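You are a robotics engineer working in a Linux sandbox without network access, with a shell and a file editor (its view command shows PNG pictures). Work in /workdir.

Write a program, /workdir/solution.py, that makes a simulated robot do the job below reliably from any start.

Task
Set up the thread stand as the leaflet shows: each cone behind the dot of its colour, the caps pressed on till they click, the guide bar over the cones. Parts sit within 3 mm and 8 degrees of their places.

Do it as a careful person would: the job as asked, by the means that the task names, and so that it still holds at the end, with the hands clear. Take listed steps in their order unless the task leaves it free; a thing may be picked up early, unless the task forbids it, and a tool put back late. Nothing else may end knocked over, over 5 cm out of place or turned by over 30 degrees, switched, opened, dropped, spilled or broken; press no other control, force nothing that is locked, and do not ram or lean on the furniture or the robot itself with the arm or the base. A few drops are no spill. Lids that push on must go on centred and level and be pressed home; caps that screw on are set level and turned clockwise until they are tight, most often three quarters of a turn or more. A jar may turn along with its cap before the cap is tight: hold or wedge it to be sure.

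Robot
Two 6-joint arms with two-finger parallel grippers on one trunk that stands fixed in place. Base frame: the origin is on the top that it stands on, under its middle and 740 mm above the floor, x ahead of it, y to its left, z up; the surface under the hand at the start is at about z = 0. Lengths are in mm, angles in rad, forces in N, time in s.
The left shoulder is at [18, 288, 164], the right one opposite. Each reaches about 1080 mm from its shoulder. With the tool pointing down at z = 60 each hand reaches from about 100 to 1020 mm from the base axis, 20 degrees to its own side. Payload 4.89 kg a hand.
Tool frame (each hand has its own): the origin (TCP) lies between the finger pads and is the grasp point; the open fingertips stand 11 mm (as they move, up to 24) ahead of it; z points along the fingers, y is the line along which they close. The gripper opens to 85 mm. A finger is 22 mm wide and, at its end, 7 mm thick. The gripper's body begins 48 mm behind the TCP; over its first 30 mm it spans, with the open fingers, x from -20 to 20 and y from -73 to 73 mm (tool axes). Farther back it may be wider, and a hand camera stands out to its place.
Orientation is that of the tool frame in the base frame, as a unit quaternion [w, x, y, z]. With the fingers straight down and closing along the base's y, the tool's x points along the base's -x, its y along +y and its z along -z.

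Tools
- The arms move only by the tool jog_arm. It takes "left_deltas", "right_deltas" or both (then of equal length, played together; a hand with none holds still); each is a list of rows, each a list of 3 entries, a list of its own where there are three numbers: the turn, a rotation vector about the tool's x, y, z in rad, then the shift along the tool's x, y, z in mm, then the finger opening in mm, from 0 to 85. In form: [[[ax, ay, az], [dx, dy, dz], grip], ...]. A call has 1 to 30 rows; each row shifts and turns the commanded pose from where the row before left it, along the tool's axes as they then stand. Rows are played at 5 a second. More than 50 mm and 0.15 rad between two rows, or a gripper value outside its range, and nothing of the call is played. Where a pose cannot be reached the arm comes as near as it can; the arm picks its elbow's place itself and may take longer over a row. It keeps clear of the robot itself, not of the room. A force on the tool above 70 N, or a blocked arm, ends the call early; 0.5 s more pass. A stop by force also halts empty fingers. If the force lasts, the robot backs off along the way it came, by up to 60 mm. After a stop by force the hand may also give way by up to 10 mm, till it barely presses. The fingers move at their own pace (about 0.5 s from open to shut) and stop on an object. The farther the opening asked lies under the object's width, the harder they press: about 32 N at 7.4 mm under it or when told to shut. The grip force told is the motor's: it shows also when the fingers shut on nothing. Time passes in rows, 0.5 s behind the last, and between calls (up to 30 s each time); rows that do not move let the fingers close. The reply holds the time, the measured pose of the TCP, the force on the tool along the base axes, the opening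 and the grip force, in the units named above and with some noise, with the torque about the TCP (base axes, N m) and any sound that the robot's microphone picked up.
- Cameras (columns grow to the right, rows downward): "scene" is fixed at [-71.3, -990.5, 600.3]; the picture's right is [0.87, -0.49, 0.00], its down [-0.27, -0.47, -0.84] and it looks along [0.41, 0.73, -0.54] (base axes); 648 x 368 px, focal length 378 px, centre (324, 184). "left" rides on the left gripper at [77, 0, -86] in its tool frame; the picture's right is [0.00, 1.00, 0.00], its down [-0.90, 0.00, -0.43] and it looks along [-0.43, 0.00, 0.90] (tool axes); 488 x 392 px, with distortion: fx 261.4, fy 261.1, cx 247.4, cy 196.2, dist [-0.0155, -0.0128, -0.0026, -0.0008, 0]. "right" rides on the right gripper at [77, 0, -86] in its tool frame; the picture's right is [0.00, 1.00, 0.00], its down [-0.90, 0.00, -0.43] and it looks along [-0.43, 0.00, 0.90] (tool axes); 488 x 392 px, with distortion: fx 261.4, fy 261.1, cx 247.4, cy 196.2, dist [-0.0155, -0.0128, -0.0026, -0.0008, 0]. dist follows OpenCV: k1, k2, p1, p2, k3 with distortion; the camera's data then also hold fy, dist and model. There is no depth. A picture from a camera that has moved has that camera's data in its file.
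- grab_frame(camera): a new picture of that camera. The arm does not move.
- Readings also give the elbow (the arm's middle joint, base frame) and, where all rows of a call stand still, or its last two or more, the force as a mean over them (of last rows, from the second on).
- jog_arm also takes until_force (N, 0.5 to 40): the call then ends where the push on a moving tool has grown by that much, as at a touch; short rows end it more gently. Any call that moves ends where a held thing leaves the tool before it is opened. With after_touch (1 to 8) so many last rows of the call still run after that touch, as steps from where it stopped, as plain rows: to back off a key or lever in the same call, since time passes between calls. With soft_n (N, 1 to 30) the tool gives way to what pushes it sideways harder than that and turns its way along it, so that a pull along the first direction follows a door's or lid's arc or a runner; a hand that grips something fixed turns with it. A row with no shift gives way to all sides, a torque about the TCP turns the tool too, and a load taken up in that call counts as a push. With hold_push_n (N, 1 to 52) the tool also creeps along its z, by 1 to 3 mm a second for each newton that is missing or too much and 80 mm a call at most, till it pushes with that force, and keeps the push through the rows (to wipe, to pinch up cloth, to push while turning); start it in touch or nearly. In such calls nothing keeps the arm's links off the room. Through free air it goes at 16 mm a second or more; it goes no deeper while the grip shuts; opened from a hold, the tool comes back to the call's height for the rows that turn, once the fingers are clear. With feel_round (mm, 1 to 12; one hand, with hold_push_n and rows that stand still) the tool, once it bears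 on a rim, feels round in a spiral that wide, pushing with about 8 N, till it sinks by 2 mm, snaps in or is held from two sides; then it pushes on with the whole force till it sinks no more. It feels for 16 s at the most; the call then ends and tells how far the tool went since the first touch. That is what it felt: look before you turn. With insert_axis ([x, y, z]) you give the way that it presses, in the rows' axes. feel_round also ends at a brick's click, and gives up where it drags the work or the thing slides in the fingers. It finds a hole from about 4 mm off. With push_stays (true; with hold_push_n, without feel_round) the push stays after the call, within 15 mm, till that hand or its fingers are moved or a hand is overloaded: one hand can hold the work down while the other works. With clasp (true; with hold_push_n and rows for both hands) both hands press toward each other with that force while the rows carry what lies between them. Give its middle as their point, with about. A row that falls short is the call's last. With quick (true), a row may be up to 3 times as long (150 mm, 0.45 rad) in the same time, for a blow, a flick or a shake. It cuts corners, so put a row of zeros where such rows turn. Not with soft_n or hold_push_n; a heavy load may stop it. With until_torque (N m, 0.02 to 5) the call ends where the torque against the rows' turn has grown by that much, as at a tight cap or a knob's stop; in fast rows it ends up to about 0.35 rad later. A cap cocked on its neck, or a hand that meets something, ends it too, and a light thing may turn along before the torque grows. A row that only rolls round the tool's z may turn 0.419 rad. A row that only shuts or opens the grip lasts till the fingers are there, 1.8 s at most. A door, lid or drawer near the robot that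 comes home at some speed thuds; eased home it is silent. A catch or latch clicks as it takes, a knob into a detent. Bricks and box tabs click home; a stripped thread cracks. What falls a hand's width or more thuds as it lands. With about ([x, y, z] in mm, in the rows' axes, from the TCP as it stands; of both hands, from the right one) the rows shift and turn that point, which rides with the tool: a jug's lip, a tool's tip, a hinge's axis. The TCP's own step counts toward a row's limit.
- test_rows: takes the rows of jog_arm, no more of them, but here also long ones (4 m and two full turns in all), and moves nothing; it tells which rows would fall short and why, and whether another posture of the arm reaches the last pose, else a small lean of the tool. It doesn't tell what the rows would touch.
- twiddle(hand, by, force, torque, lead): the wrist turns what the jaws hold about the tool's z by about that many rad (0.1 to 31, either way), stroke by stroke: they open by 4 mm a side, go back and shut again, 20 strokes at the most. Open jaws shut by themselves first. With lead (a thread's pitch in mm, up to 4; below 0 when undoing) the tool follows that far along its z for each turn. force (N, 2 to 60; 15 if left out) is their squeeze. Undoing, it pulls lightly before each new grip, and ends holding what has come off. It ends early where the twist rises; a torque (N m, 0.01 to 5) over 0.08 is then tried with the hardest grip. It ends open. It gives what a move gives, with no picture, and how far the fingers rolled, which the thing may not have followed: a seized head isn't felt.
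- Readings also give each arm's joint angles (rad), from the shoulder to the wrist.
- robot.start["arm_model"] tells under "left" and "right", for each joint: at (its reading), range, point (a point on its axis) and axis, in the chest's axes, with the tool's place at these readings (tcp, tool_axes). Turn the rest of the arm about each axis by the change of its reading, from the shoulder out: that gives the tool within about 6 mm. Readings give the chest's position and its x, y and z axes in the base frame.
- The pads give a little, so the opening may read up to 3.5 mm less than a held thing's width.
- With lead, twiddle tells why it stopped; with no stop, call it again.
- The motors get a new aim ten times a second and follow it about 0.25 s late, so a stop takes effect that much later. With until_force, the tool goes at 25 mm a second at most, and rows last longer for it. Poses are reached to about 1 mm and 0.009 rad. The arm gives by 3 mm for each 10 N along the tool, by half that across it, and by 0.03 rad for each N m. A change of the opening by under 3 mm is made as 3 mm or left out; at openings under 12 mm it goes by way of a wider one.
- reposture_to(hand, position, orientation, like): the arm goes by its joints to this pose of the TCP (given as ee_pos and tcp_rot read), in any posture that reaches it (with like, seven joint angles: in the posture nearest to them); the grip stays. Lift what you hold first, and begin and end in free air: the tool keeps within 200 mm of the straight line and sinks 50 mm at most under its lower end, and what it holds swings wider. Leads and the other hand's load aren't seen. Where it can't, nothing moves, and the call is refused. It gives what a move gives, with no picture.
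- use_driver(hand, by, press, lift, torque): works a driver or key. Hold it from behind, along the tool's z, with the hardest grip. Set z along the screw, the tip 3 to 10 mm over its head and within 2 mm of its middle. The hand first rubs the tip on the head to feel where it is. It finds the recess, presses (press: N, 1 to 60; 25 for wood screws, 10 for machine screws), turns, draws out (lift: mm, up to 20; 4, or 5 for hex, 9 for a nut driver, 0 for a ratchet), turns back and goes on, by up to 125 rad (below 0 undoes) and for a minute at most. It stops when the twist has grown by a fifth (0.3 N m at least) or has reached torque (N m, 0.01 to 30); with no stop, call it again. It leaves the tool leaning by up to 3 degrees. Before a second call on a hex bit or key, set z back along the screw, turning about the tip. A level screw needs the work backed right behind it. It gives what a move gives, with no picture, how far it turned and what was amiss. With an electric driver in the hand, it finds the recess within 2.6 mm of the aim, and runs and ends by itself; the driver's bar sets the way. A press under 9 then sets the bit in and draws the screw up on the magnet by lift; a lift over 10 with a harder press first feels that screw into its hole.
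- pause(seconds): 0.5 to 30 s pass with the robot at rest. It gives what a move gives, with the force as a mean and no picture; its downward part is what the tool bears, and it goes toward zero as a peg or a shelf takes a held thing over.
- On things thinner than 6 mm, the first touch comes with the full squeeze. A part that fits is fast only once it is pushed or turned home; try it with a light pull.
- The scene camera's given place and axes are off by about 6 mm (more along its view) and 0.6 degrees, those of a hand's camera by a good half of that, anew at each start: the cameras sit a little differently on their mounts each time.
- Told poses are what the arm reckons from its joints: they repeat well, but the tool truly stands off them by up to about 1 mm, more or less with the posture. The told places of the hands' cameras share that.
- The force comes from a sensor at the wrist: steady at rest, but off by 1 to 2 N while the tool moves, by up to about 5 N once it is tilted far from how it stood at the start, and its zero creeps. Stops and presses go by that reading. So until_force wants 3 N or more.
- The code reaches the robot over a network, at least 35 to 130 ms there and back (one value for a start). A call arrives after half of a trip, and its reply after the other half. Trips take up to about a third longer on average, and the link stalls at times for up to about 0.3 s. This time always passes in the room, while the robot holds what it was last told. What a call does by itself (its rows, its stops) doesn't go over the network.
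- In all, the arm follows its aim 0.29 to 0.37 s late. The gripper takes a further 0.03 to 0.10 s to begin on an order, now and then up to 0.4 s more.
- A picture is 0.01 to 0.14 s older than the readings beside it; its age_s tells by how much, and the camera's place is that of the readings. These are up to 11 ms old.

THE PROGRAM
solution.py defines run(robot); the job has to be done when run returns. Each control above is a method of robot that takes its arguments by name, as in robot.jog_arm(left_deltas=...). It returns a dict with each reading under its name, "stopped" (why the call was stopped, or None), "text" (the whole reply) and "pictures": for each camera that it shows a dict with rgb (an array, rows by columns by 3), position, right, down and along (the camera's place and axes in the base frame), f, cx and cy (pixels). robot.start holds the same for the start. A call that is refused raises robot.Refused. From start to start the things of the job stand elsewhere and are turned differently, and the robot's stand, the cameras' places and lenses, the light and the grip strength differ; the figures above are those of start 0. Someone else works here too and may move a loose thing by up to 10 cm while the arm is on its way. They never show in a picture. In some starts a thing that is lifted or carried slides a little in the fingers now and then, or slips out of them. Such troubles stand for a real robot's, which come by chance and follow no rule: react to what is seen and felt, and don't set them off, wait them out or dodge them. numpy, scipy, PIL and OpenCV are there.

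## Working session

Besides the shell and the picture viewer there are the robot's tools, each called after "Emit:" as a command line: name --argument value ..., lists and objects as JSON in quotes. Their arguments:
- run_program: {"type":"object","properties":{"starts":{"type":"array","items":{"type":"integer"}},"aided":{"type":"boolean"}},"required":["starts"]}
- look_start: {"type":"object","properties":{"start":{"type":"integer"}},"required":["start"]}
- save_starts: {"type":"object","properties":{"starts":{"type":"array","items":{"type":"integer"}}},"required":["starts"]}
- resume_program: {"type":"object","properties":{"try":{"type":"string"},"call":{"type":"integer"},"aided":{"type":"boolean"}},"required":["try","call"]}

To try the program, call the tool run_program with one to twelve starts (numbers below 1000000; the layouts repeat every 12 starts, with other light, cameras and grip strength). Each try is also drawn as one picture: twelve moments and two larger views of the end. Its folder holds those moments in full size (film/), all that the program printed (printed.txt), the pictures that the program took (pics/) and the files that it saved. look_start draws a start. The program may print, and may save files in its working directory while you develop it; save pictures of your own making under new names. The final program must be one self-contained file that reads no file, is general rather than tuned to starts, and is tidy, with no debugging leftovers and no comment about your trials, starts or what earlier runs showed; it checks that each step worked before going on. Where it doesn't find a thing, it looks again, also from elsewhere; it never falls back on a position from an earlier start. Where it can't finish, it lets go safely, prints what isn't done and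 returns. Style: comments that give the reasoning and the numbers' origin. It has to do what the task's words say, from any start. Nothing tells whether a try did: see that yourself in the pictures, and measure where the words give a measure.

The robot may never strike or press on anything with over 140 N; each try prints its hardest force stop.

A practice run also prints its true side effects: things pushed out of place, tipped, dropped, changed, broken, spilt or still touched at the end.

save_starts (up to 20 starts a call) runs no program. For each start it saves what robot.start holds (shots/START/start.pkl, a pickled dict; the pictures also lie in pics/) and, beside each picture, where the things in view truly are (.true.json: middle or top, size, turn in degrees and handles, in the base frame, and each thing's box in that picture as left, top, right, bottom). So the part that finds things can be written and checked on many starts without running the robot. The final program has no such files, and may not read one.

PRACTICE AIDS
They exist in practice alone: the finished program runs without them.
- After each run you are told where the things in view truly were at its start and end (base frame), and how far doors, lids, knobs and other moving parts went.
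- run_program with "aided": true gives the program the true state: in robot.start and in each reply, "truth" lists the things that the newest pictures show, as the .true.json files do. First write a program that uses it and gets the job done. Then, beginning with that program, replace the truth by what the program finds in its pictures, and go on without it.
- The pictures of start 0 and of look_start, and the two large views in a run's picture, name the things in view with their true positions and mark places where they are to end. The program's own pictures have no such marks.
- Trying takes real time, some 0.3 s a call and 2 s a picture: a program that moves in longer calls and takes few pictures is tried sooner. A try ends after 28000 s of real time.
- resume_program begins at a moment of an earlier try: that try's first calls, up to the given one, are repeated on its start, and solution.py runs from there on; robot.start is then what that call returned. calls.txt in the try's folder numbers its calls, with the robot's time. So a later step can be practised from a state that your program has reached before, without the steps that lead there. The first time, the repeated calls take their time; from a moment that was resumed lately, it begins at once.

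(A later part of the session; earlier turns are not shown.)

```bash
cd /workdir/dev; cat src/60_job.py | tail -n +421
```

```text
        # The jaws bring the part to their middle, and square ones in line with them.
        held = np.linalg.inv(frame_of(*arm.measured())) @ seen.frame
        across, rise = [0, np.copysign(1, held[1, 1]), 0], unit(held[:3, 2] * [1, 0, 1])
        arm.load = Thing(thing.kind, frame_of(held[:3, 3] * [1, 0, 1], np.c_[np.cross(across, rise), across, rise]))
        arm.hold = grip
        self.loose.remove(thing)
        arm.follow([raised(arm.q, 40)], 10)

    def let_go(self, arm):
        """Opens the fingers no wider than they came in."""
        arm.grip(arm.hold.opening)
        self.last_held, arm.load = self.load_point(arm)[:2], None

    def free_places(self, arm, tilt):
        """Poses at which the held part touches the table well clear of everything, the best first."""
        room, points, things = Room(self.things(), above=0), self.tool_points(arm), self.things()
        places = [place for place in box_corners(range(120, 560, 40), range(-640, 641, 40), (0,))
                  if inside(self.table, place) > 110]
        enough = 60 + np.ptp(Thing(arm.load.kind, np.eye(4)).skin()[:, :2]) / 2 + 150 * (arm.load.kind == 'mast')
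        gaps = [min(enough, *(gap(place[:2], thing) for thing in things)) for place in places]
        for i in np.argsort([np.linalg.norm(place - arm.point) - 8 * free + 100 * self.whim() for place, free in zip(places, gaps)]):
            for yaw in np.pi / 4 * np.array([0, 1, -1, 2, -2, 3, -3]):
                frame = axes(pose(places[i], yaw, tilt))
                q = pose([*(places[i] - frame @ arm.load.skin().mean(0))[:2], -(points @ frame[2]).min()], yaw, tilt)
                if self.is_free(arm, q, points, 25) and room.arm_overlap(arm.links(q), q, points, 25) < -10:
                    yield arm, q

    def can_be_righted(self, arm, q):
        """Whether the held part, laid down at this pose, could be taken from there so as to be stood up."""
        thing = Thing(arm.load.kind, frame_of(q[:3], axes(q)) @ arm.load.frame)
        return any(shortfall(thing.kind, righting_tilt(axes(at).T @ thing.frame[:3, 2])) == 0
                   for _, at in self.grip_options(thing, FALLEN_GRIPS[thing.kind][0], thing.point)[:1])

    def set_down(self, arm):
        """Stands the held part on a free place of the table. If the hand can't lean that far, the part is laid down as
        it lay, where it can be taken better; but one that lay on its head is turned as far as can be."""
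        kind, needed, as_it_lay = arm.load.kind, righting_tilt(arm.load.frame[:3, 2]), arm.q[4]
        on_head = abs(wrap(needed - as_it_lay)) > 2.3
        choices = [self.free_places(arm, tilt) for tilt in np.clip(needed, *TILTS) * np.array([1, 0.85, 0.7, 0.5])
                   if on_head or abs(tilt - needed) < RIGHTS_ITSELF[kind]]
        choices += [(option for option in itertools.islice(self.free_places(arm, as_it_lay), 80)
                     if self.can_be_righted(*option)), self.free_places(arm, as_it_lay)]
        if not any(self.go_to_first(options, SLIDE + 10)[0] for options in choices):
            raise Trouble(f'no free place for the {kind}')
        note('set_down', kind, arm.q, needed)
        if not self.lower(arm, SLIDE + 2, step=3):
            self.lower(arm, 16, step=1.5)
        thing = Thing(kind, frame_of(*arm.measured()) @ arm.load.frame)
        self.let_go(arm)
        self.loose.append(thing)
        if kind == 'mast' and thing.stands:
            self.stood_mast = Thing(kind, upright(thing.point * [1, 1, 0], thing.yaw))

    def free_hand(self, arm):
        if arm.load:
            (self.set_down if arm.holds() else self.let_go)(arm)

    # --- Fitting -----------------------------------------------------------------------------------------------

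    @staticmethod
    def pose_for_load(arm, point, yaw):
        """The pose at which the held part stands upright with its underside at a point."""
        q = pose(point, yaw, righting_tilt(arm.load.frame[:3, 2]))
        return pose(point - axes(q) @ arm.load.point, yaw, q[4])

    @staticmethod
    def load_point(arm):
        return placed(frame_of(*arm.measured()), arm.load.point)

    def bring(self, arm, point):
        """Moves the held part's underside to a point close by, reckoned from where the arm truly rests."""
        return arm.follow([arm.q + [*(point - self.load_point(arm)), 0, 0]], 10, 2 * TOUCH)

    def measure_load(self, arm):
        """Finds, in one picture, the stand's place and how the part sits in the fingers."""
        view, load = self.look(arm), arm.load
        self.see_stand(view)
        pivot = np.array([0, 0, fingertip(arm.hold.width) - 5])
        squash = np.diag([1, arm.width / 54 if load.kind == 'pad' else 1, 1, 1])

        def held_at(x):
            return frame_of(pivot + x[:3], turn((0, x[3], 0))) @ frame_of(-pivot) @ load.frame

        x, share = fit_outline([view], load.kind, lambda x: view.tool @ held_at(x) @ squash, (1, 0.5, 0.5, 0.01))
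        note('load', load.kind, view.tool @ held_at(x) @ squash, x, share)
        # A part that doesn't fit its outline has slid; touch will tell how far. Only a pad is held too lightly for that.
        if share > 0.3:
            arm.load = Thing(load.kind, held_at(x))
        elif load.kind == 'pad':
            raise Trouble('the pad has tipped in the fingers')

    def enter(self, arm, place):
        """Lowers the held part 7 mm past the mouth of its place. If it lands on the rim, it is lifted, measured anew
        and tried beside there."""
        gripped, kind = arm.load, arm.load.kind

        def over(height, aside=(0, 0)):
            return placed(self.stand.frame, (*np.add(place, aside), ENTRY[kind] + height))

        self.travel(arm, self.pose_for_load(arm, over(SLIDE + 5), self.stand.yaw))
        for aside in PECKS:
            self.measure_load(arm)
            arm.follow([self.pose_for_load(arm, over(SLIDE, aside), self.stand.yaw)])
            if not (self.bring(arm, over(12, aside)) or self.bring(arm, over(4, aside)) or self.lower(arm, 11, step=1.5)):
                # No touch is no proof: a lightly held pad tips out of the way, and the stand may have been moved.
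                self.measure_load(arm)
                if np.linalg.norm(self.load_point(arm) - over(-7)) < 4:
                    return
            note('peck', kind, aside, self.load_point(arm) - over(0))
            if self.load_point(arm)[2] > over(3)[2]:
                # An early touch tells how far the part has slid; the picture took that for a shift sideways.
                tool = frame_of(*arm.measured())
                held = tool @ gripped.frame
                held[2, 3] = over(0)[2]
                arm.load = Thing(kind, np.linalg.inv(tool) @ held)
            arm.follow([raised(arm.q, over(SLIDE)[2] - self.load_point(arm)[2])], 10)
        raise Trouble(f'the {kind} does not go in')

    def press_cap(self, arm):
        """Presses with 20 N, and with 32 N if no click is heard: push fits take up to 30 N."""
        clicks = arm.clicks
        for force in (20, 32):
            if arm.clicks == clicks:
                self.lower(arm, 20, step=1.5, guard=force)
        return arm.clicks > clicks

    def put_on(self, arm, place):
        """Brings the held part to its place on the stand (x, y in the stand's frame) and lets go of it there."""
        kind, clicks = arm.load.kind, arm.clicks
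        self.enter(arm, place)

        def to_seat():
            return self.load_point(arm)[2] - self.stand.point[2] - SEAT[kind]

        # A pad slides down by itself. Held so lightly, it would tip off if hand and pin came a millimetre out of line.
        if kind == 'holder':
            # The pin's top comes up to the palm before a holder is down; it slides the last of the way.
            hand = placed(frame_of(arm.q[:3], axes(arm.q)), hand_points(arm.hold.opening))
            self.lower(arm, min(-Room([self.stand]).overlap(hand, 3) - 5, to_seat() - 3), guard=8)
        elif kind == 'cap':
            if not (arm.clicks > clicks or self.press_cap(arm) or abs(to_seat()) < 2):
                raise Trouble('the cap does not click')
            note('seat', kind, to_seat(), arm.clicks - clicks)
        elif kind != 'pad':
            if not self.lower(arm, to_seat() - 6, guard=8) or to_seat() > SLIDE:
                self.lower(arm, 16, step=1.5, guard=6)
            note('seat', kind, to_seat(), 0)
            if not -3 < to_seat() < SLIDE:
                raise Trouble(f'the {kind} stops {to_seat():.0f} mm over its seat')
        self.let_go(arm)

    def press_dropped_cap(self, place):
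        """A cap that has slipped onto its pin is pressed home with the shut fingertips."""
        arm, top = self.active, placed(self.stand.frame, (*place, SEAT['cap'] + CAP_HEIGHT + fingertip(0)))
        arm.grip(0)
        self.travel(arm, pose(top + 12 * UP, self.stand.yaw))
        self.press_cap(arm)
        short = arm.point[2] - top[2]
        arm.follow([raised(arm.q, 30)])
        arm.grip(GRIPS['cap'].opening)
        note('pressed', 'cap', short)
        if short > 3:
            raise Trouble(f'the cap stops {short:.0f} mm over its seat')

    def check(self, kind, place):
        """Books a part as fitted if it shows in its place. The arms keep clear of that place in any case."""
        self.fitted[kind, place] = Thing(kind, frame_of((*place, SEAT[kind])))
        try:
            seen = self.seen_in_place(kind, place)
        finally:
            del self.fitted[kind, place]
        if seen:
            self.fitted[kind, place] = seen
        return bool(seen)

    def fit(self, kind, place):
        for self.attempt in range(TRIES):
            try:
                if self.attempt:
                    self.fitted.pop((kind, place), None)
                    self.free_hand(self.active)
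                    self.look_again(self.attempt // 3)
                    there = self.check(kind, place)
                    self.find_missing(self.missing() | Counter(mast=kind == 'mast' and not there))
                    if there and kind == 'cap':
                        self.press_dropped_cap(place)
                    if there:
                        return
                arm, thing = self.take(kind, placed(self.stand.frame, (*place, ENTRY[kind])))
                if not thing.stands:
                    raise Trouble(f'the {kind} had fallen and is stood up first')
                self.put_on(arm, place)
                if self.check(kind, place):
                    return
                raise Trouble(f'the {kind} does not show in its place')
            except Trouble as trouble:
                print(f'Trying again: {trouble}.')
                note('trouble', kind, str(trouble))
        raise Trouble(f'the {kind} could not be fitted')

    def steps(self):
        pins = [(PIN_X, y) for y in ROW]
        return ([('pad', pin) for pin in pins] + [('holder', pin) for pin in pins]
                + [(THREADS[colour], pin) for colour, pin in zip(self.colours, pins)] + [('cap', pin) for pin in pins]
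                + [('mast', (SOCKET_X, 0)), ('bar', (SOCKET_X, 0))])

    def clear_hands(self):
        """Sets down what is held, if need be right where it is, and takes the hand away."""
        arm = self.active or self.arms[0]
        try:
            self.free_hand(arm)
            self.travel(arm, self.parked(arm))
        except Trouble:
            if arm.load:
                self.lower(arm, arm.q[2])
                self.let_go(arm)
            arm.follow([raised(arm.q, PARK[2] - arm.q[2])], guard=2 * TOUCH)

    def run(self):
        for attempt in range(TRIES // 2):
            try:
                self.get_ready(attempt)
                break
            except Trouble as trouble:
                print(f'Looking again: {trouble}.')
        else:
            print('Not done: nothing is fitted, as the stand could not be measured.')
            return
        steps = self.steps()
        try:
            for kind, place in steps:
                if kind == 'bar':
                    place = tuple(placed(self.fitted['mast', place].frame, MAST_LENGTH * UP)[:2])
                self.fit(kind, place)
            print('The thread stand is set up.')
        except (Trouble, self.robot.Refused) as trouble:
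            print(f'Not done: {trouble}. Still to fit:', ', '.join(kind for kind, _ in steps[len(self.fitted):]))
        try:
            self.clear_hands()
        except (Trouble, self.robot.Refused) as trouble:
            print(f'The hand could not be taken away: {trouble}.')


def run(robot):
    Job(robot).run()
```

```bash
cd /workdir/dev; cat src/20_view.py src/30_find.py
```

```text
# ---------------------------------------------------------------------------------------------------------------
# Pictures.
# ---------------------------------------------------------------------------------------------------------------

# log(red / green) and log(blue / green) of each colour less those of the table top, which cancels a camera's cast.
# Red, wood and yellow have a paler entry too, for their blurred edges.
TINTS = np.array([(TABLE, 0, 0), (GREY, 0.19, -0.12), (WOOD, 0.55, -0.55), (GREEN, -0.42, -0.5), (BLUE, -0.15, 0.42),
                  (RED, 1.2, -0.17), (RED, 0.8, -0.12), (WOOD, 0.42, -0.38),
                  (YELLOW, 0.42, -1.15), (YELLOW, 0.28, -0.75)], np.float32)


class View:
    """A picture of a hand camera, with a colour name for every pixel; the robot's own parts count as hidden."""

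    def __init__(self, arm, picture, capsules):
        self.arm = arm
        self.tool = frame_of(*arm.measured())
        self.told_point = np.array(picture['position'], float)
        self.told_axes = Rotation.from_matrix(np.array([picture[k] for k in ('right', 'down', 'along')]).T).as_matrix()
        self.focal = np.array([picture['f'], picture.get('fy', picture['f'])])
        self.centre = np.array([picture['cx'], picture['cy']])
        self.distortion = picture.get('dist', [0] * 5)
        self.rgb = np.asarray(picture['rgb'], np.float32)
        self.smooth = cv2.GaussianBlur(self.rgb, (0, 0), 0.8)
        self.labels = self.name_colours(self.hidden(capsules))

    def camera(self, mount=None):
        mount = self.arm.mount if mount is None else mount
        return self.told_point + self.told_axes @ mount[:3], self.told_axes @ turn(mount[3:])

    def depth(self, points):
        point, frame = self.camera()
        return (points - point) @ frame[:, 2]

    def project(self, points, mount=None):
        point, frame = self.camera(mount)
        local = (points - point) @ frame
        # The lens model holds inside the picture only, so far-off directions are clipped to just outside it.
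        depth = np.maximum(local[..., 2], np.hypot(local[..., 0], local[..., 1]) / 2.5 + 1e-6)
        x, y = local[..., 0] / depth, local[..., 1] / depth
        k1, k2, p1, p2 = self.distortion[:4]
        r2 = np.minimum(x * x + y * y, 2.0)
        gain = 1 + k1 * r2 + k2 * r2 * r2
        return np.stack([x * gain + 2 * p1 * x * y + p2 * (r2 + 2 * x * x),
                         y * gain + 2 * p2 * x * y + p1 * (r2 + 2 * y * y)], -1) * self.focal + self.centre

    def cover(self, pieces, grow=0):
        """The pixels that these convex pieces cover."""
        mask = np.zeros(self.rgb.shape[:2], np.uint8)
        for points in pieces:
            if self.depth(points).max() > 10:
                hull = cv2.convexHull(np.round(self.project(points)).astype(np.int32))
                cv2.fillConvexPoly(mask, hull, 1)
        return cv2.dilate(mask, np.ones((2 * grow + 1,) * 2, np.uint8)) > 0

    def hidden(self, capsules):
        hand = [placed(self.tool, piece.reshape(-1, 3)) for piece in hand_pieces(self.arm.width)[:-2]]
        ball = unit(box_corners(*[(-1, 0.01, 1)] * 3))
        arms = [(middle + 1.1 * radius * ball) for start, end, radius in capsules
                for middle in capsule_points(start, end) if self.depth(middle) > 1.2 * radius]
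        # Till the camera is calibrated, the fingers may show some 12 pixels from where they are expected.
        return self.cover(arms, 2) | self.cover(hand, 3 if self.arm.mount.any() else 14)

    def name_colours(self, hidden):
        level = np.log(self.smooth + 4)
        tint = level[..., [0, 2]] - level[..., [1]]
        light = level.mean(2)
        if self.arm.table_tint is None:
            # A camera's first picture shows the middle of the table, whose tint is thus the commonest one.
            counts, a, b = np.histogram2d(*tint[~hidden].T, bins=100, range=[(-1, 1)] * 2)
            i, j = np.unravel_index(cv2.GaussianBlur(counts, (0, 0), 1).argmax(), counts.shape)
            self.arm.table_tint = np.median(tint[~hidden & (np.abs(tint - (a[i], b[j])).max(2) < 0.07)], 0)
        distances = np.linalg.norm((tint - self.arm.table_tint)[..., None, :] - TINTS[:, 1:], axis=-1)
        labels = TINTS[distances.argmin(-1), 0].astype(np.uint8)
        table = (distances[..., 0] < 0.06) & ~hidden
        if table.mean() > 0.03:
            self.arm.table_light = np.median(light[table])
        light -= self.arm.table_light
        # Felt is about 0.55 as bright as the table and white plastic 1.5 times; near black the tint is mere noise.
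        labels[(labels == GREY) & (light > -0.25)] = WHITE
        labels[self.smooth.min(2) > 230] = WHITE       # overexposed, it loses its tint
        labels[(light < -1.0) & (distances[..., 0] < 0.35)] = GREY
        # In a pixel that is half table and half dark grey, the brighter table sets most of the tint.
        labels[(labels == TABLE) & (light < -0.3) & (distances[..., 1] < 0.16)] = GREY
        # Bare metal mirrors the room, and may differ from the table by no more than a shade.
        labels[(labels == TABLE) & (distances[..., 0] > 0.08)] = METAL
        labels[hidden] = labels[[0, -1]] = labels[:, [0, -1]] = HIDDEN      # the rim stands for all beyond it
        return labels

    @staticmethod
    def pick(image, pixels):
        index = np.clip(pixels + 0.5, 0, np.array(image.shape[::-1]) - 1).astype(int)
        return image[index[..., 1], index[..., 0]]

    def label_at(self, pixels):
        return self.pick(self.labels, pixels)

    def colour_at(self, pixels):
        grid = pixels.astype(np.float32)
        return cv2.remap(self.smooth, grid[..., 0], grid[..., 1], cv2.INTER_LINEAR, borderMode=cv2.BORDER_REPLICATE)

    def outline(self, kind, frame, rims=False, spacing=3.0):
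        """Points of a thing (in its own frame) that lie on its outline here, their normals in the picture, and the
        colours inside them."""
        loops = [(colour, points, True) for colour, points in PIECES[kind]]
        loops += [(WHITE, rim, False) for rim in RIMS.get(kind, []) if rims]
        hulls = []
        for colour, points, solid in loops:
            pixels = self.project(placed(frame, points))
            order = cv2.convexHull(pixels.astype(np.float32), returnPoints=False)[:, 0]
            edges = np.roll(pixels[order], -1, 0) - pixels[order]
            hulls.append((colour, points[order], pixels[order], edges, unit(edges[:, ::-1] * [1, -1] + 1e-12), solid))
        found = []
        for colour, points, _, edges, normals, solid in hulls:
            run = np.r_[0, np.cumsum(np.linalg.norm(edges, axis=1))]
            stations = np.arange(0, run[-1], max(spacing, run[-1] / 150))
            edge = np.searchsorted(run, stations, 'right') - 1
            share = ((stations - run[edge]) / np.diff(run)[edge])[:, None]
            samples = points[edge] * (1 - share) + np.roll(points, -1, 0)[edge] * share
            beside = self.project(placed(frame, samples)) + 1.5 * normals[edge]
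            free = np.full(len(samples), colour != METAL or kind == 'mast')
            for _, other, corners, _, other_normals, other_solid in hulls:
                if solid and other_solid and other is not points:
                    free &= (beside @ other_normals.T - (corners * other_normals).sum(1)).max(1) > 0
            found.append((samples[free], normals[edge][free], np.full(free.sum(), colour)))
        return [np.concatenate(column) for column in zip(*found)]


def shows(labels, colour):
    return np.isin(labels, (METAL, GREY, WHITE)) if colour == METAL else labels == colour


def agreement(views, kind, frames, behind=()):
    """For each of some nearby frames, the share of the outline that has the thing's colour inside and none outside.
    Stretches in front of the pieces `behind`, which have the same colour, are left out."""
    good, seen = np.zeros(len(frames)), np.zeros(len(frames))
    colour = PIECES[kind][0][0]
    for view in views:
        points, normals, colours = view.outline(kind, frames[len(frames) // 2])
        pixels = view.project(placed(frames, points))
        inside, outside = view.label_at(pixels - 1.8 * normals), view.label_at(pixels + 2.6 * normals)
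        visible = (inside != HIDDEN) & (outside != HIDDEN) & (colours == colour)
        if behind:
            visible &= ~view.pick(view.cover(behind, 4), pixels)
        good += (visible & shows(inside, colour) & ~shows(outside, colour)).sum(1)
        seen += visible.sum(1)
    return good / (seen + 5)


def best_place(views, kind, frame, reach, step, turns=(0.0,)):
    """The place within `reach` of a guess at which a thing agrees best with the pictures."""
    shifts = np.arange(-int(reach / step), int(reach / step) + 1) * step
    best = Thing(kind, frame, 0.0)
    for angle in turns:
        frames = np.repeat((frame_of(frame[:3, 3], turn(angle * UP) @ frame[:3, :3]))[None], len(shifts) ** 2, 0)
        frames[:, :3, 3] += box_corners(shifts, shifts, (0,))
        scores = agreement(views, kind, frames)
        if scores.max() > best.match:
            best = Thing(kind, frames[scores >= 0.97 * scores.max()].mean(0), scores.max())
    return best


# ---------------------------------------------------------------------------------------------------------------
# Finding things. Patches of colour on which several views agree give guesses; the outlines then decide.
# ---------------------------------------------------------------------------------------------------------------

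CELL = 3.0
GRID = np.stack(np.meshgrid(np.arange(-30, 760, CELL), np.arange(-800, 800, CELL), indexing='ij'), -1)
GOOD_MATCH = 0.6


class Plan:
    """The views as seen from above: which colour they show at each place of a level plane."""

    def __init__(self, views, known=()):
        """What the pieces `known` cover in a view is left out of it."""
        self.views, self.levels = views, {}
        self.labels = [np.where(view.cover(known, 3), HIDDEN, view.labels) for view in views]

    def patches(self, colour, z, least, most, bridge=0):
        """The places (n by 2) of each patch of a colour at a height, if its area lies within the bounds. Gaps as
        wide as `bridge` don't part a patch."""
        if z not in self.levels:
            points = np.dstack([GRID, np.full(GRID.shape[:2], z)])
            self.levels[z] = np.array([view.pick(labels, view.project(points))
                                       for view, labels in zip(self.views, self.labels)])
        labels = self.levels[z]
        mask = shows(labels, colour).sum(0) > 0.55 * (labels != HIDDEN).sum(0)
        size = 1 + 2 * int(bridge / CELL / 2)
        mask = cv2.morphologyEx(mask.astype(np.uint8), cv2.MORPH_CLOSE, np.ones((size, size), np.uint8))
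        count, index, stats, _ = cv2.connectedComponentsWithStats(mask, connectivity=4)
        return [GRID[index == i] for i in range(1, count) if least < stats[i, cv2.CC_STAT_AREA] * CELL ** 2 < most]


def long_side(places):
    """Middle of a patch's bounding rectangle, and the bearing across its long side."""
    middle, (width, height), degrees = cv2.minAreaRect(places.astype(np.float32))
    return np.array([*middle, 0.0]), np.radians(degrees) + (np.pi / 2 if width > height else 0)


def find_stand(views):
    """The stand and the colours of its dots: four dots of different colours in a row along the edge of a white plate.
    Each view is searched by itself, as this comes before the cameras are calibrated."""
    best, best_colours = Thing('stand', np.eye(4), 0.0), None
    for view in views:
        plan = Plan([view])
        dots = [(colour, patch.mean(0)) for colour in THREADS for patch in plan.patches(colour, DOT_Z, 35, 450)]
        for (_, first), (_, last) in itertools.permutations(dots, 2):
            if abs(np.linalg.norm(last - first) - np.ptp(ROW)) > 12:
                continue
            frame = upright([*(first + last) / 2, 0], np.arctan2(first[0] - last[0], last[1] - first[1]))
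            colours = [next((colour for colour, dot in dots if np.linalg.norm(dot - place[:2]) < 8), None)
                       for place in placed(frame, [(0, y, 0) for y in ROW])]
            match = agreement([view], 'stand', frame[None])[0] if set(colours) == set(THREADS) else 0
            if match > best.match:
                best, best_colours = Thing('stand', frame, match), colours
    return (best, best_colours) if best.match > 0.4 else (None, None)


def find_table(plan):
    """The outline of as much of the table top as the views show."""
    patches = plan.patches(TABLE, 0.0, 30000, np.inf)
    if not patches:
        raise Trouble('the table is not to be seen')
    return cv2.convexHull(np.vstack(patches).astype(np.float32))


def inside(outline, place):
    """How far a place lies within an outline."""
    return cv2.pointPolygonTest(outline, (float(place[0]), float(place[1])), True)


def find_leaflet(plan, stand):
    """The leaflet, by its foot: the straight near edge of the large white patch that is not the stand."""
    best = None
    for patch in plan.patches(WHITE, 0.0, 15000, np.inf):
        if np.linalg.norm(patch - placed(stand.frame, (PIN_X, 0, 0))[:2], axis=1).min() < 30:
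            patch = patch[placed(np.linalg.inv(stand.frame), np.c_[patch, np.zeros(len(patch))])[:, 0] > 135]
        edge = np.array([patch[patch[:, 1] == y].min(0) for y in np.unique(patch[:, 1])])
        lines = [(edge[i], unit(edge[i + 40] - edge[i])) for i in range(0, len(edge) - 40, 5)]
        runs = [edge[np.abs((edge - start) @ (along[1], -along[0])) < 6] for start, along in lines]
        run = max(runs, key=len, default=[])
        if len(run) * CELL > 250:
            guess = upright([*(run[0] + run[-1]) / 2, 0], -np.arctan(np.polyfit(run[:, 1], run[:, 0], 1)[0]))
            found = best_place(plan.views, 'leaflet', guess, 16, 4)
            if best is None or found.match > best.match:
                best = found
    return best


def find_parts(plan, keep_off):
    """Every loose part that stands as it should, outside the footprints of the things in `keep_off`."""
    guesses = []                       # kind, frame, turns to try
    for kinds, colour, z, area in ((('pad', 'holder'), GREY, 6.0, 1800), (('cap',), WHITE, 6.0, 1100),
                                   *(((name,), colour, 45.0, 2000) for colour, name in THREADS.items())):
        for patch in plan.patches(colour, z, 0.3 * area, 5 * area):
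            # A patch too large for one part may be two that touch.
            middles = [patch.mean(0)]
            if len(patch) * CELL ** 2 > 1.6 * area:
                middles += list(cv2.kmeans(patch.astype(np.float32), 2, None, (cv2.TERM_CRITERIA_MAX_ITER, 20, 0), 2,
                                           cv2.KMEANS_PP_CENTERS)[2])
            guesses += [(kind, upright([*middle, 0]), (0.0,)) for kind in kinds for middle in middles]
    for patch in plan.patches(WOOD, 18.0, 1200, 8000):
        guesses.append(('block', upright([*patch.mean(0), 0]), np.radians(np.arange(-45, 45, 5))))
    # The bar's eyes are nearly as wide as it is, and may cut its patch in pieces.
    for patch in plan.patches(WHITE, 6.0, 3000, 12000) + plan.patches(WHITE, 6.0, 3000, 12000, bridge=18):
        middle, yaw = long_side(patch)
        for frame in (upright(middle, yaw), upright(middle, yaw + np.pi)):
            guesses.append(('bar', frame @ frame_of((25.5, 0, 0)), np.radians([-1, 0, 1])))
    found = [best_place(plan.views, kind, frame, 10, 2, turns) for kind, frame, turns in guesses
             if not any(gap(frame[:2, 3], thing) < 8 for thing in keep_off)]
    parts = []
    for thing in sorted(found, key=lambda thing: -thing.match):
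        if thing.match > GOOD_MATCH and all(gap(thing.point[:2], other) > 5 for other in parts):
            parts.append(thing)
    return parts


def gap(place, thing):
    """Distance from a place on the table to a thing's footprint; below zero inside it."""
    return -max(inside(cv2.convexHull(points[:, :2].astype(np.float32)), place) for points in thing.pieces())
```

```bash
cd /workdir/dev; cat src/40_measure.py src/50_room.py src/55_fallen.py; cat xd.py xs.py build.sh dbg.py
```

```text
# ---------------------------------------------------------------------------------------------------------------
# Measuring: edges to a fraction of a pixel, the stand's dots, and the cameras' true places on their mounts.
# ---------------------------------------------------------------------------------------------------------------

MOUNT_SPREAD = np.array([3, 3, 6, 0.006, 0.006, 0.006])       # a hand camera's told place is about this far off


def contrast(view, pixels, normals):
    """How much the colour changes across these pixels, in levels a pixel."""
    ahead, behind = view.colour_at(pixels + 0.75 * normals), view.colour_at(pixels - 0.75 * normals)
    return np.linalg.norm(ahead - behind, axis=-1) / 1.5


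def nearest_edges(view, pixels, normals, reach):
    """For each pixel, the way along its normal to the strongest edge within reach, and that edge's contrast."""
    steps = np.arange(-reach - 1, reach + 1.01, 0.25)
    slope = contrast(view, pixels[:, None] + steps[:, None] * normals[:, None], normals[:, None])
    slope = cv2.GaussianBlur(slope, (5, 1), 1.0)
    peak = slope[:, 2:-2].argmax(1) + 2
    before, top, after = (slope[np.arange(len(peak)), peak + i] for i in (-2, 0, 2))
    way = steps[peak] + 0.25 * np.clip((after - before) / (2 * top - before - after + 1e-6), -1, 1)
    return way, np.where((top >= before) & (top >= after), top, 0)


def dots_in(view, stand, colours, reach):
    """The pixel of each dot that shows whole within `reach` pixels of where it is expected, by its place in the row."""
    found = {}
    for index, colour in enumerate(colours):
        rim = view.project(placed(stand.frame, circle(DOT_RADIUS, DOT_Z, (0, ROW[index]))))
        middle = view.project(placed(stand.frame, (0, ROW[index], DOT_Z)))
        area = cv2.contourArea(rim.astype(np.float32))
        _, _, stats, middles = cv2.connectedComponentsWithStats((view.labels == colour).astype(np.uint8))
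        near = [m for m, s in zip(middles[1:], stats[1:, cv2.CC_STAT_AREA])
                if 0.2 < s / area < 1.6 and np.linalg.norm(m - middle) < reach]
        if not near:
            continue
        shift = min(near, key=lambda m: np.linalg.norm(m - middle)) - middle
        tangents = np.roll(rim, -1, 0) - np.roll(rim, 1, 0)
        normals = unit(tangents[:, ::-1] * [1, -1])
        normals *= np.sign(((rim - middle) * normals).sum())
        # Only where white plate lies round the dot: the plate's edge is near, and a pin or a cone may cross it.
        free = view.label_at(rim + shift + 3 * normals) == WHITE
        if free.mean() < 0.6:
            continue
        rim, normals = rim[free], normals[free]
        model = np.c_[normals, np.ones(len(rim))]       # shift, and swelling by blur
        for _ in range(3):
            way, _ = nearest_edges(view, rim + shift, normals, 1)
            fit = np.linalg.lstsq(model, way, rcond=None)[0]
            shift = shift + fit[:2]
        if np.std(way - model @ fit) < 0.3 and abs(fit[2]) < 0.8:
            found[index] = middle + shift
    return found


def fit_stand(views, stand, colours, reach, calibrate=False):
    """The stand as its dots in these views of one camera place it, or None if they don't show where they should.
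    With `calibrate`, the camera's place on its mount is fitted as well."""
    seen = [(view, dots) for view in views if (dots := dots_in(view, stand, colours, reach))]
    if sum(len(dots) for _, dots in seen) < (8 if calibrate else 2):
        return None
    arm = views[0].arm

    def misfit(x):
        frame = upright(x[:3], x[3])
        pixels = [view.project(placed(frame, (0, ROW[i], DOT_Z)), x[4:] if calibrate else None) - pixel
                  for view, dots in seen for i, pixel in dots.items()]
        # What is known beforehand, weighed against 0.25 pixels: the table's height to 0.7 mm, the stand's turn
        # (of use where only two dots show) to 0.01, and the mount as well as it is told.
        known = [x[2] / 0.7, (x[3] - stand.yaw) / 0.01, *(x[4:] / MOUNT_SPREAD[:len(x) - 4])]
        return np.r_[np.ravel(pixels), 0.25 * np.array(known)]

    start = np.r_[stand.point, stand.yaw, arm.mount if calibrate else []]
    fit = least_squares(misfit, start, loss='soft_l1', f_scale=0.5, x_scale='jac')
    if np.percentile(np.abs(fit.fun), 90) > 1.2:
        return None
    if calibrate:
        arm.mount = fit.x[4:]
    return Thing('stand', upright(fit.x[:3], fit.x[3]))


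def fit_outline(views, kind, frame_at, spread, reaches=(4, 2, 1.5)):
    """Fits the numbers x of frame_at(x) so that a thing's outline and rims lie on the pictures' edges; `spread` says
    how far each is expected from zero. Returns them and the share of the visible outline that found an edge."""
    spread = np.asarray(spread, float)
    x, share = np.zeros(len(spread)), 0.0
    for reach in reaches:
        marks = []
        for view in views:
            points, normals, _ = view.outline(kind, frame_at(x), rims=True, spacing=2)
            pixels = view.project(placed(frame_at(x), points))
            shown = view.label_at(pixels) != HIDDEN
            if shown.any():
                way, strength = nearest_edges(view, pixels[shown], normals[shown], reach)
                edges = pixels[shown] + way[:, None] * normals[shown]
                marks.append((view, points[shown], normals[shown], edges, np.clip((strength - 1.5) / 6, 0, 1)))
        if not marks:
            return x, 0.0
        weights = np.concatenate([mark[4] for mark in marks])

        def misses(x):
            frame = frame_at(x)
            return np.concatenate([((view.project(placed(frame, points)) - edges) * normals).sum(1)
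                                   for view, points, normals, edges, _ in marks])

        def misfit(x):
            # Wrong edges count little (Cauchy's loss), and neighbouring ones err alike, so each counts as 1.5 pixels.
            miss = misses(x)
            return np.r_[weights * np.sign(miss) * 0.6 * np.sqrt(np.log1p((miss / 0.6) ** 2)) / 1.5, x / spread]

        x = least_squares(misfit, x, x_scale=spread, max_nfev=15).x
        share = np.mean((np.abs(misses(x)) < 1) & (weights > 0.1))
    return x, share


def refined(views, thing, spread, reaches=(4, 2, 1.5)):
    """A thing moved onto the pictures' edges. `spread` is for x, y, z, yaw and pitch; zero keeps one as it is."""
    free = np.diag(np.ones(5))[np.array(spread) > 0]

    def frame_at(x):
        x = x @ free
        return pitched(thing.point + x[:3], thing.yaw + x[3], thing.pitch + x[4])

    x, share = fit_outline(views, thing.kind, frame_at, free @ spread, reaches)
    return Thing(thing.kind, frame_at(x), share)


def hole_is_empty(view, frame):
    """Whether a square hole, at this frame, shows dark. Empty, it is a third as bright as its rim; the mast is not."""
    grid = box_corners((-3, 0, 3), (-3, 0, 3), (0,))
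    hole, rim = (view.colour_at(view.project(placed(frame, points))[None]).mean(-1)
                 for points in (grid, box_corners((-9.5, 9.5), (-9.5, 9.5), (0,))))
    note('hole', 'mast', np.percentile(hole, 30) / np.median(rim))
    return np.percentile(hole, 30) < 0.5 * np.median(rim)


# ---------------------------------------------------------------------------------------------------------------
# Keeping clear. Everything stands on the table, so a map of heights will do: a pose that is clear in it is also
# clear all the way up from there.
# ---------------------------------------------------------------------------------------------------------------

class Room:
    CORNER, SIZE, CELL = np.array([-400.0, -1100.0]), (750, 1100), 2.0

    def __init__(self, things, above=-np.inf, below=np.inf):
        """Only what has its top between two heights counts; that goes for the table too."""
        pieces = [points for thing in things for points in thing.pieces() if above < points[:, 2].max() < below]
        self.pieces = sorted(pieces, key=lambda points: points[:, 2].max())
        self.table = 0.0 if above < 0 else -np.inf
        # The wall is somewhere behind the leaflet, so the arms stay in front of the leaflet's back.
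        self.wall = max([p[:, 0].max() for thing in things if thing.kind == 'leaflet' for p in thing.pieces()] + [740])
        self.maps = {}

    def heights(self, margin):
        """The map with every footprint widened by a margin."""
        if margin not in self.maps:
            heights = np.full(self.SIZE, self.table, np.float32)
            for points in self.pieces:
                widened = (points[:, None, :2] + circle(margin, 0, count=12)[:, :2]).reshape(-1, 2)
                hull = cv2.convexHull(np.round((widened - self.CORNER)[:, ::-1] / self.CELL * 16).astype(np.int32))
                cv2.fillConvexPoly(heights, hull, float(points[:, 2].max()), shift=4)
            heights[int((self.wall - margin - self.CORNER[0]) / self.CELL):] = 5000
            self.maps[margin] = heights
        return self.maps[margin]

    def overlap(self, points, margin):
        """How far these points would have to rise to be over everything within the margin of them."""
        cells = np.clip(np.round((points[:, :2] - self.CORNER) / self.CELL).astype(int), 0, np.array(self.SIZE) - 1)
        return (self.heights(margin)[cells[:, 0], cells[:, 1]] - points[:, 2]).max()

    def arm_overlap(self, links, q, tool_points, margin):
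        """The same for an arm at a pose: its links, and the points that ride with its tool. The wrist's housings jut
        up to 30 mm out of their capsules, which matters where they come down among the things."""
        wrist = [(start, end, radius + 32 * (min(start[2], end[2]) < 210)) for start, end, radius in links[4:7]]
        return max(self.overlap(placed(frame_of(q[:3], axes(q)), tool_points), margin),
                   *(self.overlap(capsule_points(start, end) - radius * UP, radius + 5)
                     for start, end, radius in links[2:4] + wrist + links[7:]))


def distance_to(capsules, points):
    """Least distance from some points to the surfaces of some capsules."""
    least = np.inf
    for start, end, radius in capsules:
        along = np.clip((points - start) @ (end - start) / ((end - start) @ (end - start)), 0, 1)
        least = min(least, np.linalg.norm(points - start - along[:, None] * (end - start), axis=1).min() - radius)
    return least


def self_clearance(links, q, tool_points, others):
    """Least distance from an arm's hand, load and wrist to its own foot and upper arm, and to other capsules."""
    near = links[:3] + others
    return min(distance_to(near, placed(frame_of(q[:3], axes(q)), tool_points[::4])),
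               *(distance_to(near, capsule_points(start, end)) - radius for start, end, radius in links[5:]))


# ---------------------------------------------------------------------------------------------------------------
# Parts that have fallen, and may lie in any way.
# ---------------------------------------------------------------------------------------------------------------

def masking(things, kind):
    """The pieces of known things that may hide a part, or that it can't be told from by its colour."""
    own = PIECES[kind][0][0]
    return [points for thing in things for (colour, _), points in zip(PIECES[thing.kind], thing.pieces())
            if own in (colour, METAL) or points[:, 2].max() > 40]


def stray_patches(views, kind, things):
    """Places, on the table or at the plate's height, where a part's colour shows and no known thing accounts for it."""
    plan = Plan(views, masking(things, kind))
    patches = [patch for z in (6.0, 24.0) for patch in plan.patches(PIECES[kind][0][0], z, 250, 12000)]
    places = []
    for place in [patch.mean(0) for patch in sorted(patches, key=len, reverse=True)]:
        in_front = all(placed(np.linalg.inv(thing.frame), (*place, 0))[0] < 15 for thing in things if thing.kind == 'leaflet')
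        if in_front and all(np.linalg.norm(place - other) > 50 for other in places):
            places.append(place)
    return places


def find_fallen(views, kind, place, things):
    """A part near a place, however it lies. It is set on the table and the low things there in the way in which it
    covers most of its colour, and least else, in these views."""
    colour, behind = PIECES[kind][0][0], masking(things, kind)
    pieces = [points for own, points in PIECES[kind] if own == colour]
    skin = Thing(kind, np.eye(4)).skin()
    middle = (skin.min(0) + skin.max(0)) / 2
    ground = Room(things, below=40)
    worths = [np.where(view.cover(behind, 2) | (view.labels == HIDDEN), 0, 2.0 * shows(view.labels, colour) - 1)
              for view in views]

    def resting(x):
        frame = pitched((*x[:2], 0), *x[2:]) @ frame_of(-middle)
        return frame_of(ground.overlap(placed(frame, skin), 0) * UP) @ frame

    def worth(x):
        frame = resting(x)
        return sum(gain[view.cover([placed(frame, points) for points in pieces])].sum()
                   for view, gain in zip(views, worths))

    def best_of(pitches):
        bounds = [(x - 45, x + 45) for x in place] + [(-np.pi, np.pi), pitches]
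        return differential_evolution(lambda x: -worth(x), bounds, strategy='randtobest1bin', popsize=9, maxiter=35,
                                      tol=0.01, polish=False, seed=0)

    # The search is apt to stick at one way of lying, so each range of pitch (in eighths of a turn) has its own; a pad
    # or a mast is the same either way up. Shadows may pass for a part's colour, so the edges choose among the results.
    first, last = {'pad': (0, 2), 'mast': (1, 2), 'bar': (-4, 4)}.get(kind, (0, 4))
    ranges = [(i, i + 1) for i in range(first, last)] + [(i, i) for i in (0, 2 if kind == 'mast' else 4) if first <= i <= last]
    found = []
    for low, high in ranges:
        result = best_of((low * np.pi / 4, high * np.pi / 4))
        thing = refined(views, Thing(kind, resting(result.x)), (2, 2, 0.7, 0.05, 0.05 * (low < high)))
        if DEBUG: print('    ', low, high, f'{result.fun:.0f} pitch {np.degrees(thing.pitch):.0f} share {thing.match:.2f} agr {agreement(views, kind, thing.frame[None], behind)[0]:.2f}', placed(thing.frame, middle))
        found.append(Thing(kind, thing.frame, np.sqrt(thing.match * agreement(views, kind, thing.frame[None], behind)[0])))
    # One that stands, on its foot or head, is the likelier where a leaning one fits hardly better.
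    return max(found, key=lambda thing: thing.match + 0.05 * (abs(np.sin(thing.pitch)) < 1e-6))


DEBUG = False

# test: let each part go once on its way, to practise the recovery
_enter = Job.enter; _done = set(); _rng = np.random.default_rng(SEED)
def _enter2(j, arm, place):
    kind = arm.load.kind
    if (kind, place) in _done or kind not in KINDS: return _enter(j, arm, place)
    _done.add((kind, place)); mode = _rng.choice(list(MODES))
    a = _rng.uniform(0, 6.28); r = _rng.uniform(4, 14) if mode == 'h' else 0
    q = j.pose_for_load(arm, placed(j.stand.frame, (place[0] + r * np.cos(a), place[1] + r * np.sin(a), ENTRY[kind] + 35)), j.stand.yaw)
    if mode == 'h':
        j.travel(arm, q); arm.grip(arm.hold.opening)
    else:
        path = j.route(arm, q); arm.follow(path[:1])
        rows = arm.rows(path[1:-1][:30]); R = rows[arm.hand + '_deltas']; k = int(len(R) * _rng.uniform(0.15, 0.85))
        del R[k + 2:]
        for row in R[k:]: row[2] = arm.hold.opening
        arm.reply = j.robot.jog_arm(**rows); arm.point, arm.axes = arm.measured(); arm.opening = arm.hold.opening
    arm.grip(arm.opening); j.robot.pause(seconds=2)
    raise Trouble(f'dropped {mode}')
Job.enter = _enter2
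_print = print
def print(*a, **k):
    if not str(a[0]).startswith('Trying'): _print(*a, **k)
SEED=int(__import__('time').time()) % 1000; MODES='ttth'; KINDS='pad holder red green blue yellow cap mast bar'
#!/bin/bash
# build.sh [final|extra files...]
cd /workdir
if [ "$1" = final ]; then cat dev/src/*.py > solution.py; else cat dev/src/*.py "$@" dev/dbg.py > solution.py; fi
cat dev/src/*.py > dev/sol.py

# ---- dev only -------------------------------------------------------------------------------------------------
import pickle as _pk, time as _tm
class _Spy:
    def __init__(s, r):
        s._r = r; s.log = []; s.n = 0; s.last = r.start
    def __getattr__(s, k):
        f = getattr(s._r, k)
        if k in ('start', 'Refused') or not callable(f): return f
        def call(**kw):
            out = f(**kw); s.n += 1
            if k == 'jog_arm': s.last = out
            s.log.append((s.n, k, kw, out, _NOTE[:])); _NOTE.clear()
            return out
        return call
def _pack(views, things):
    def one(v):
        d = {k: x for k, x in v.__dict__.items() if k not in ('arm', 'smooth')}; d['rgb'] = d['rgb'].astype(np.uint8); d['mount'] = v.arm.mount.copy(); d['width'] = v.arm.width; return d
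    return dict(views=[one(v) for v in views], things=[(t.kind, t.frame) for t in things])
_NOTE = []
def note(*a): _NOTE.append(a)
_run = run
def run(robot):
    spy = _Spy(robot); globals()['SPY'] = spy; t = _tm.process_time()
    try:
        _run(spy)
    finally:
        spy.log.append((spy.n+1,'end',{},{},_NOTE[:]))
        _pk.dump(dict(start=robot.start, log=spy.log), open('log.pkl', 'wb'))
        print('cpu', round(_tm.process_time() - t))
```

```bash
cd /workdir/dev; cat rp.py ff.py fv.py lg.py; ls -d ../*/ ../*/*029* | head -20
```

```text
# replay a try offline with its own solution.py up to call N (the call N+1 raises); gives module, job, views by call
import sys,numpy as np,io,contextlib
sys.path.insert(0,'/workdir/dev')
from res import *
np.set_printoptions(linewidth=200,suppress=True,precision=2)
def replay(run,N,hook=None):
    L=load(run); m=module(run); V={}; J=[]
    class F(Fake):
        def __getattr__(s,k):
            f=Fake.__getattr__(s,k)
            def call(**kw):
                if s.n>=N: raise Stop
                return f(**kw)
            return call
    f=F(L); look=m.Job.look
    def lk(j,arm):
        v=look(j,arm); V[f.n]=v; v.mount0=arm.mount.copy(); v.stand0=j.stand
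        return v
    m.Job.look=lk; j=m.Job(f)
    if hook: hook(m,j,f)
    try:
        with contextlib.redirect_stdout(io.StringIO()): j.run()
    except Stop: pass
    return m,j,V
PAL=np.array([(90,120,160),(40,40,40),(255,255,255),(160,100,40),(255,0,0),(0,200,0),(0,0,255),(255,255,0),(200,0,200),(0,0,0)],np.uint8)
# offline find_fallen: ff.py RUN|f20 [calls]
import sys,pickle,time,types,numpy as np,cv2
sys.path.insert(0,'/workdir/dev')
import sol as S
from lg import load
np.set_printoptions(linewidth=200,suppress=True,precision=1)
def unpack(d):
    v=S.View.__new__(S.View); v.__dict__.update(d); v.rgb=d['rgb'].astype(np.float32); v.smooth=cv2.GaussianBlur(v.rgb,(0,0),.8)
    v.arm=types.SimpleNamespace(mount=d['mount'],width=d['width']); return v
def cases(run):
    C=pickle.load(open('/tmp/f20.pkl','rb')) if run=='f20' else [(n,t[1],t[5],t[6]) for n,k,kw,r,notes in load(run)['log'] for t in notes if t[0]=='fallen']
    return [(n,kind,place,[unpack(v) for v in d['views']],[S.Thing(*t) for t in d['things']]) for n,kind,place,d in C]
if __name__=='__main__':
    S.DEBUG='-v' in sys.argv; sys.argv=[a for a in sys.argv if a!='-v']
    want=[int(x) for x in sys.argv[2:]]
    for n,kind,place,V,T in cases(sys.argv[1]):
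        if want and n not in want: continue
        t0=time.time(); t=S.find_fallen(V,kind,place,T); print(n,kind,t.skin().mean(0),f'yaw {np.degrees(t.yaw):.0f} pitch {np.degrees(t.pitch):.0f} m {t.match:.2f} {time.time()-t0:.0f}s')
# fv.py RUN... [-k kind] : the recovery, against the truth; one line for each step with trouble
from lg import *
import os
NAME={'pad':'felt pad','holder':'cone holder','cap':'spool cap','mast':'square mast','bar':'thread guide bar',**{c:c+' thread cone' for c in('red','green','blue','yellow')}}
MID={'pad':4.5,'holder':23.5,'cap':8,'mast':105,'bar':13}
I=lambda v:','.join(str(int(round(x))) for x in v)
for pat in sys.argv[1:]:
  for run in sorted(os.path.basename(p) for p in glob.glob('/workdir/runs/'+pat+'*')):
    L=load(run); T={}; print('==',run,end='')
    for n,k,kw,r,notes in L['log']:
        for t in notes:
            if t[0]=='trouble':
                if 'dropped' in t[2] or 'slipped' in t[2]: print(f'\n{n} {t[1]} {t[2][-18:]}:',end='')
                elif 'stood up' in t[2]: print(' taken',end='')
                else: print(f' {n}[{t[2][:48]}]',end='')
            if t[0]=='pressed': print(' pressed',round(t[2],1),end='')
            if t[0]=='nudge': print(f' {n} nudge {I(t[3][:2])}',end='')
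            if t[0]=='set_down': print(f' down {t[2][4]:.1f}/{t[3]:.1f}',end='')
            if t[0]=='fallen':
                c=t[2][:3,3]+t[2][:3,2]*MID.get(t[1],52.5)-(t[2][:3,0]*25.5 if t[1]=='bar' else 0)
                U=[u for u in T.values() if u['name']==NAME[t[1]]]; u=min(U,key=lambda u:np.linalg.norm(c-u['centre'])) if U else None
                good=u and np.linalg.norm(c-u['centre'])<4 and (min(abs(abs(np.degrees(t[3]))-a) for a in (u['tilt'],180-u['tilt'] if t[1] in('pad','mast') else u['tilt']))<8)
                print(f" ({n} z{c[2]:.0f} p{np.degrees(t[3]):.0f} m{t[4]:.2f}"+('' if good or not u else f" ERR {I(c-u['centre'])} tilt {u['tilt']}")+')',end='')
        if k=='grab_frame':
            for u in r.get('truth',[]):
                for key in [key for key in T if T[key]['name']==u['name'] and (np.linalg.norm(np.subtract(T[key]['centre'],u['centre']))<15 or T[key]['n']<n-60)]: del T[key]
                T[len(T),n,u['name'],tuple(u['centre'])]=dict(u,n=n)
        if k=='jog_arm' and r['stopped'] and 'force on the tool changed' not in r['stopped'] and 'left the tool' not in r['stopped']: print(f" {n}!{r['stopped'][:70]}",end='')
    print()
import pickle,sys,glob,numpy as np,cv2
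sys.path.insert(0,'/workdir/dev'); sys.path.insert(0,'/workdir')
from mont import mont
def load(run):
    f=glob.glob(f'/workdir/runs/{run}*/log.pkl')[0]
    return pickle.load(open(f,'rb'))
def pics(L):
    """list of dict(n,hand,pic,reading,truth,note)"""
    last=L['start']; out=[]
    for n,k,kw,r,note in L['log']:
        if k=='jog_arm': last=r
        if k=='grab_frame': out.append(dict(n=n,hand=kw['camera'],pic=r['pictures'][kw['camera']],reading=last,truth=r.get('truth',[]),note=note))
    return out
if __name__=='__main__':
    P=pics(load(sys.argv[1])); cols=int(sys.argv[2]); s=float(sys.argv[3])
    if len(sys.argv)>4:
        a=sys.argv[4:]; 
        want=set(sum([list(range(int(x.split('-')[0]),int(x.split('-')[-1])+1)) for x in a],[]))
        P=[p for p in P if p['n'] in want]
    mont([p['pic']['rgb'] for p in P],[f"{p['n']} {p['hand'][0]}" for p in P],cols,s,'/workdir/dev/a.png')
../dev/
../pics/
../runs/
../runs/029_start48
../runs/029_start53
../runs/029_start54
../shots/
../start0/
```

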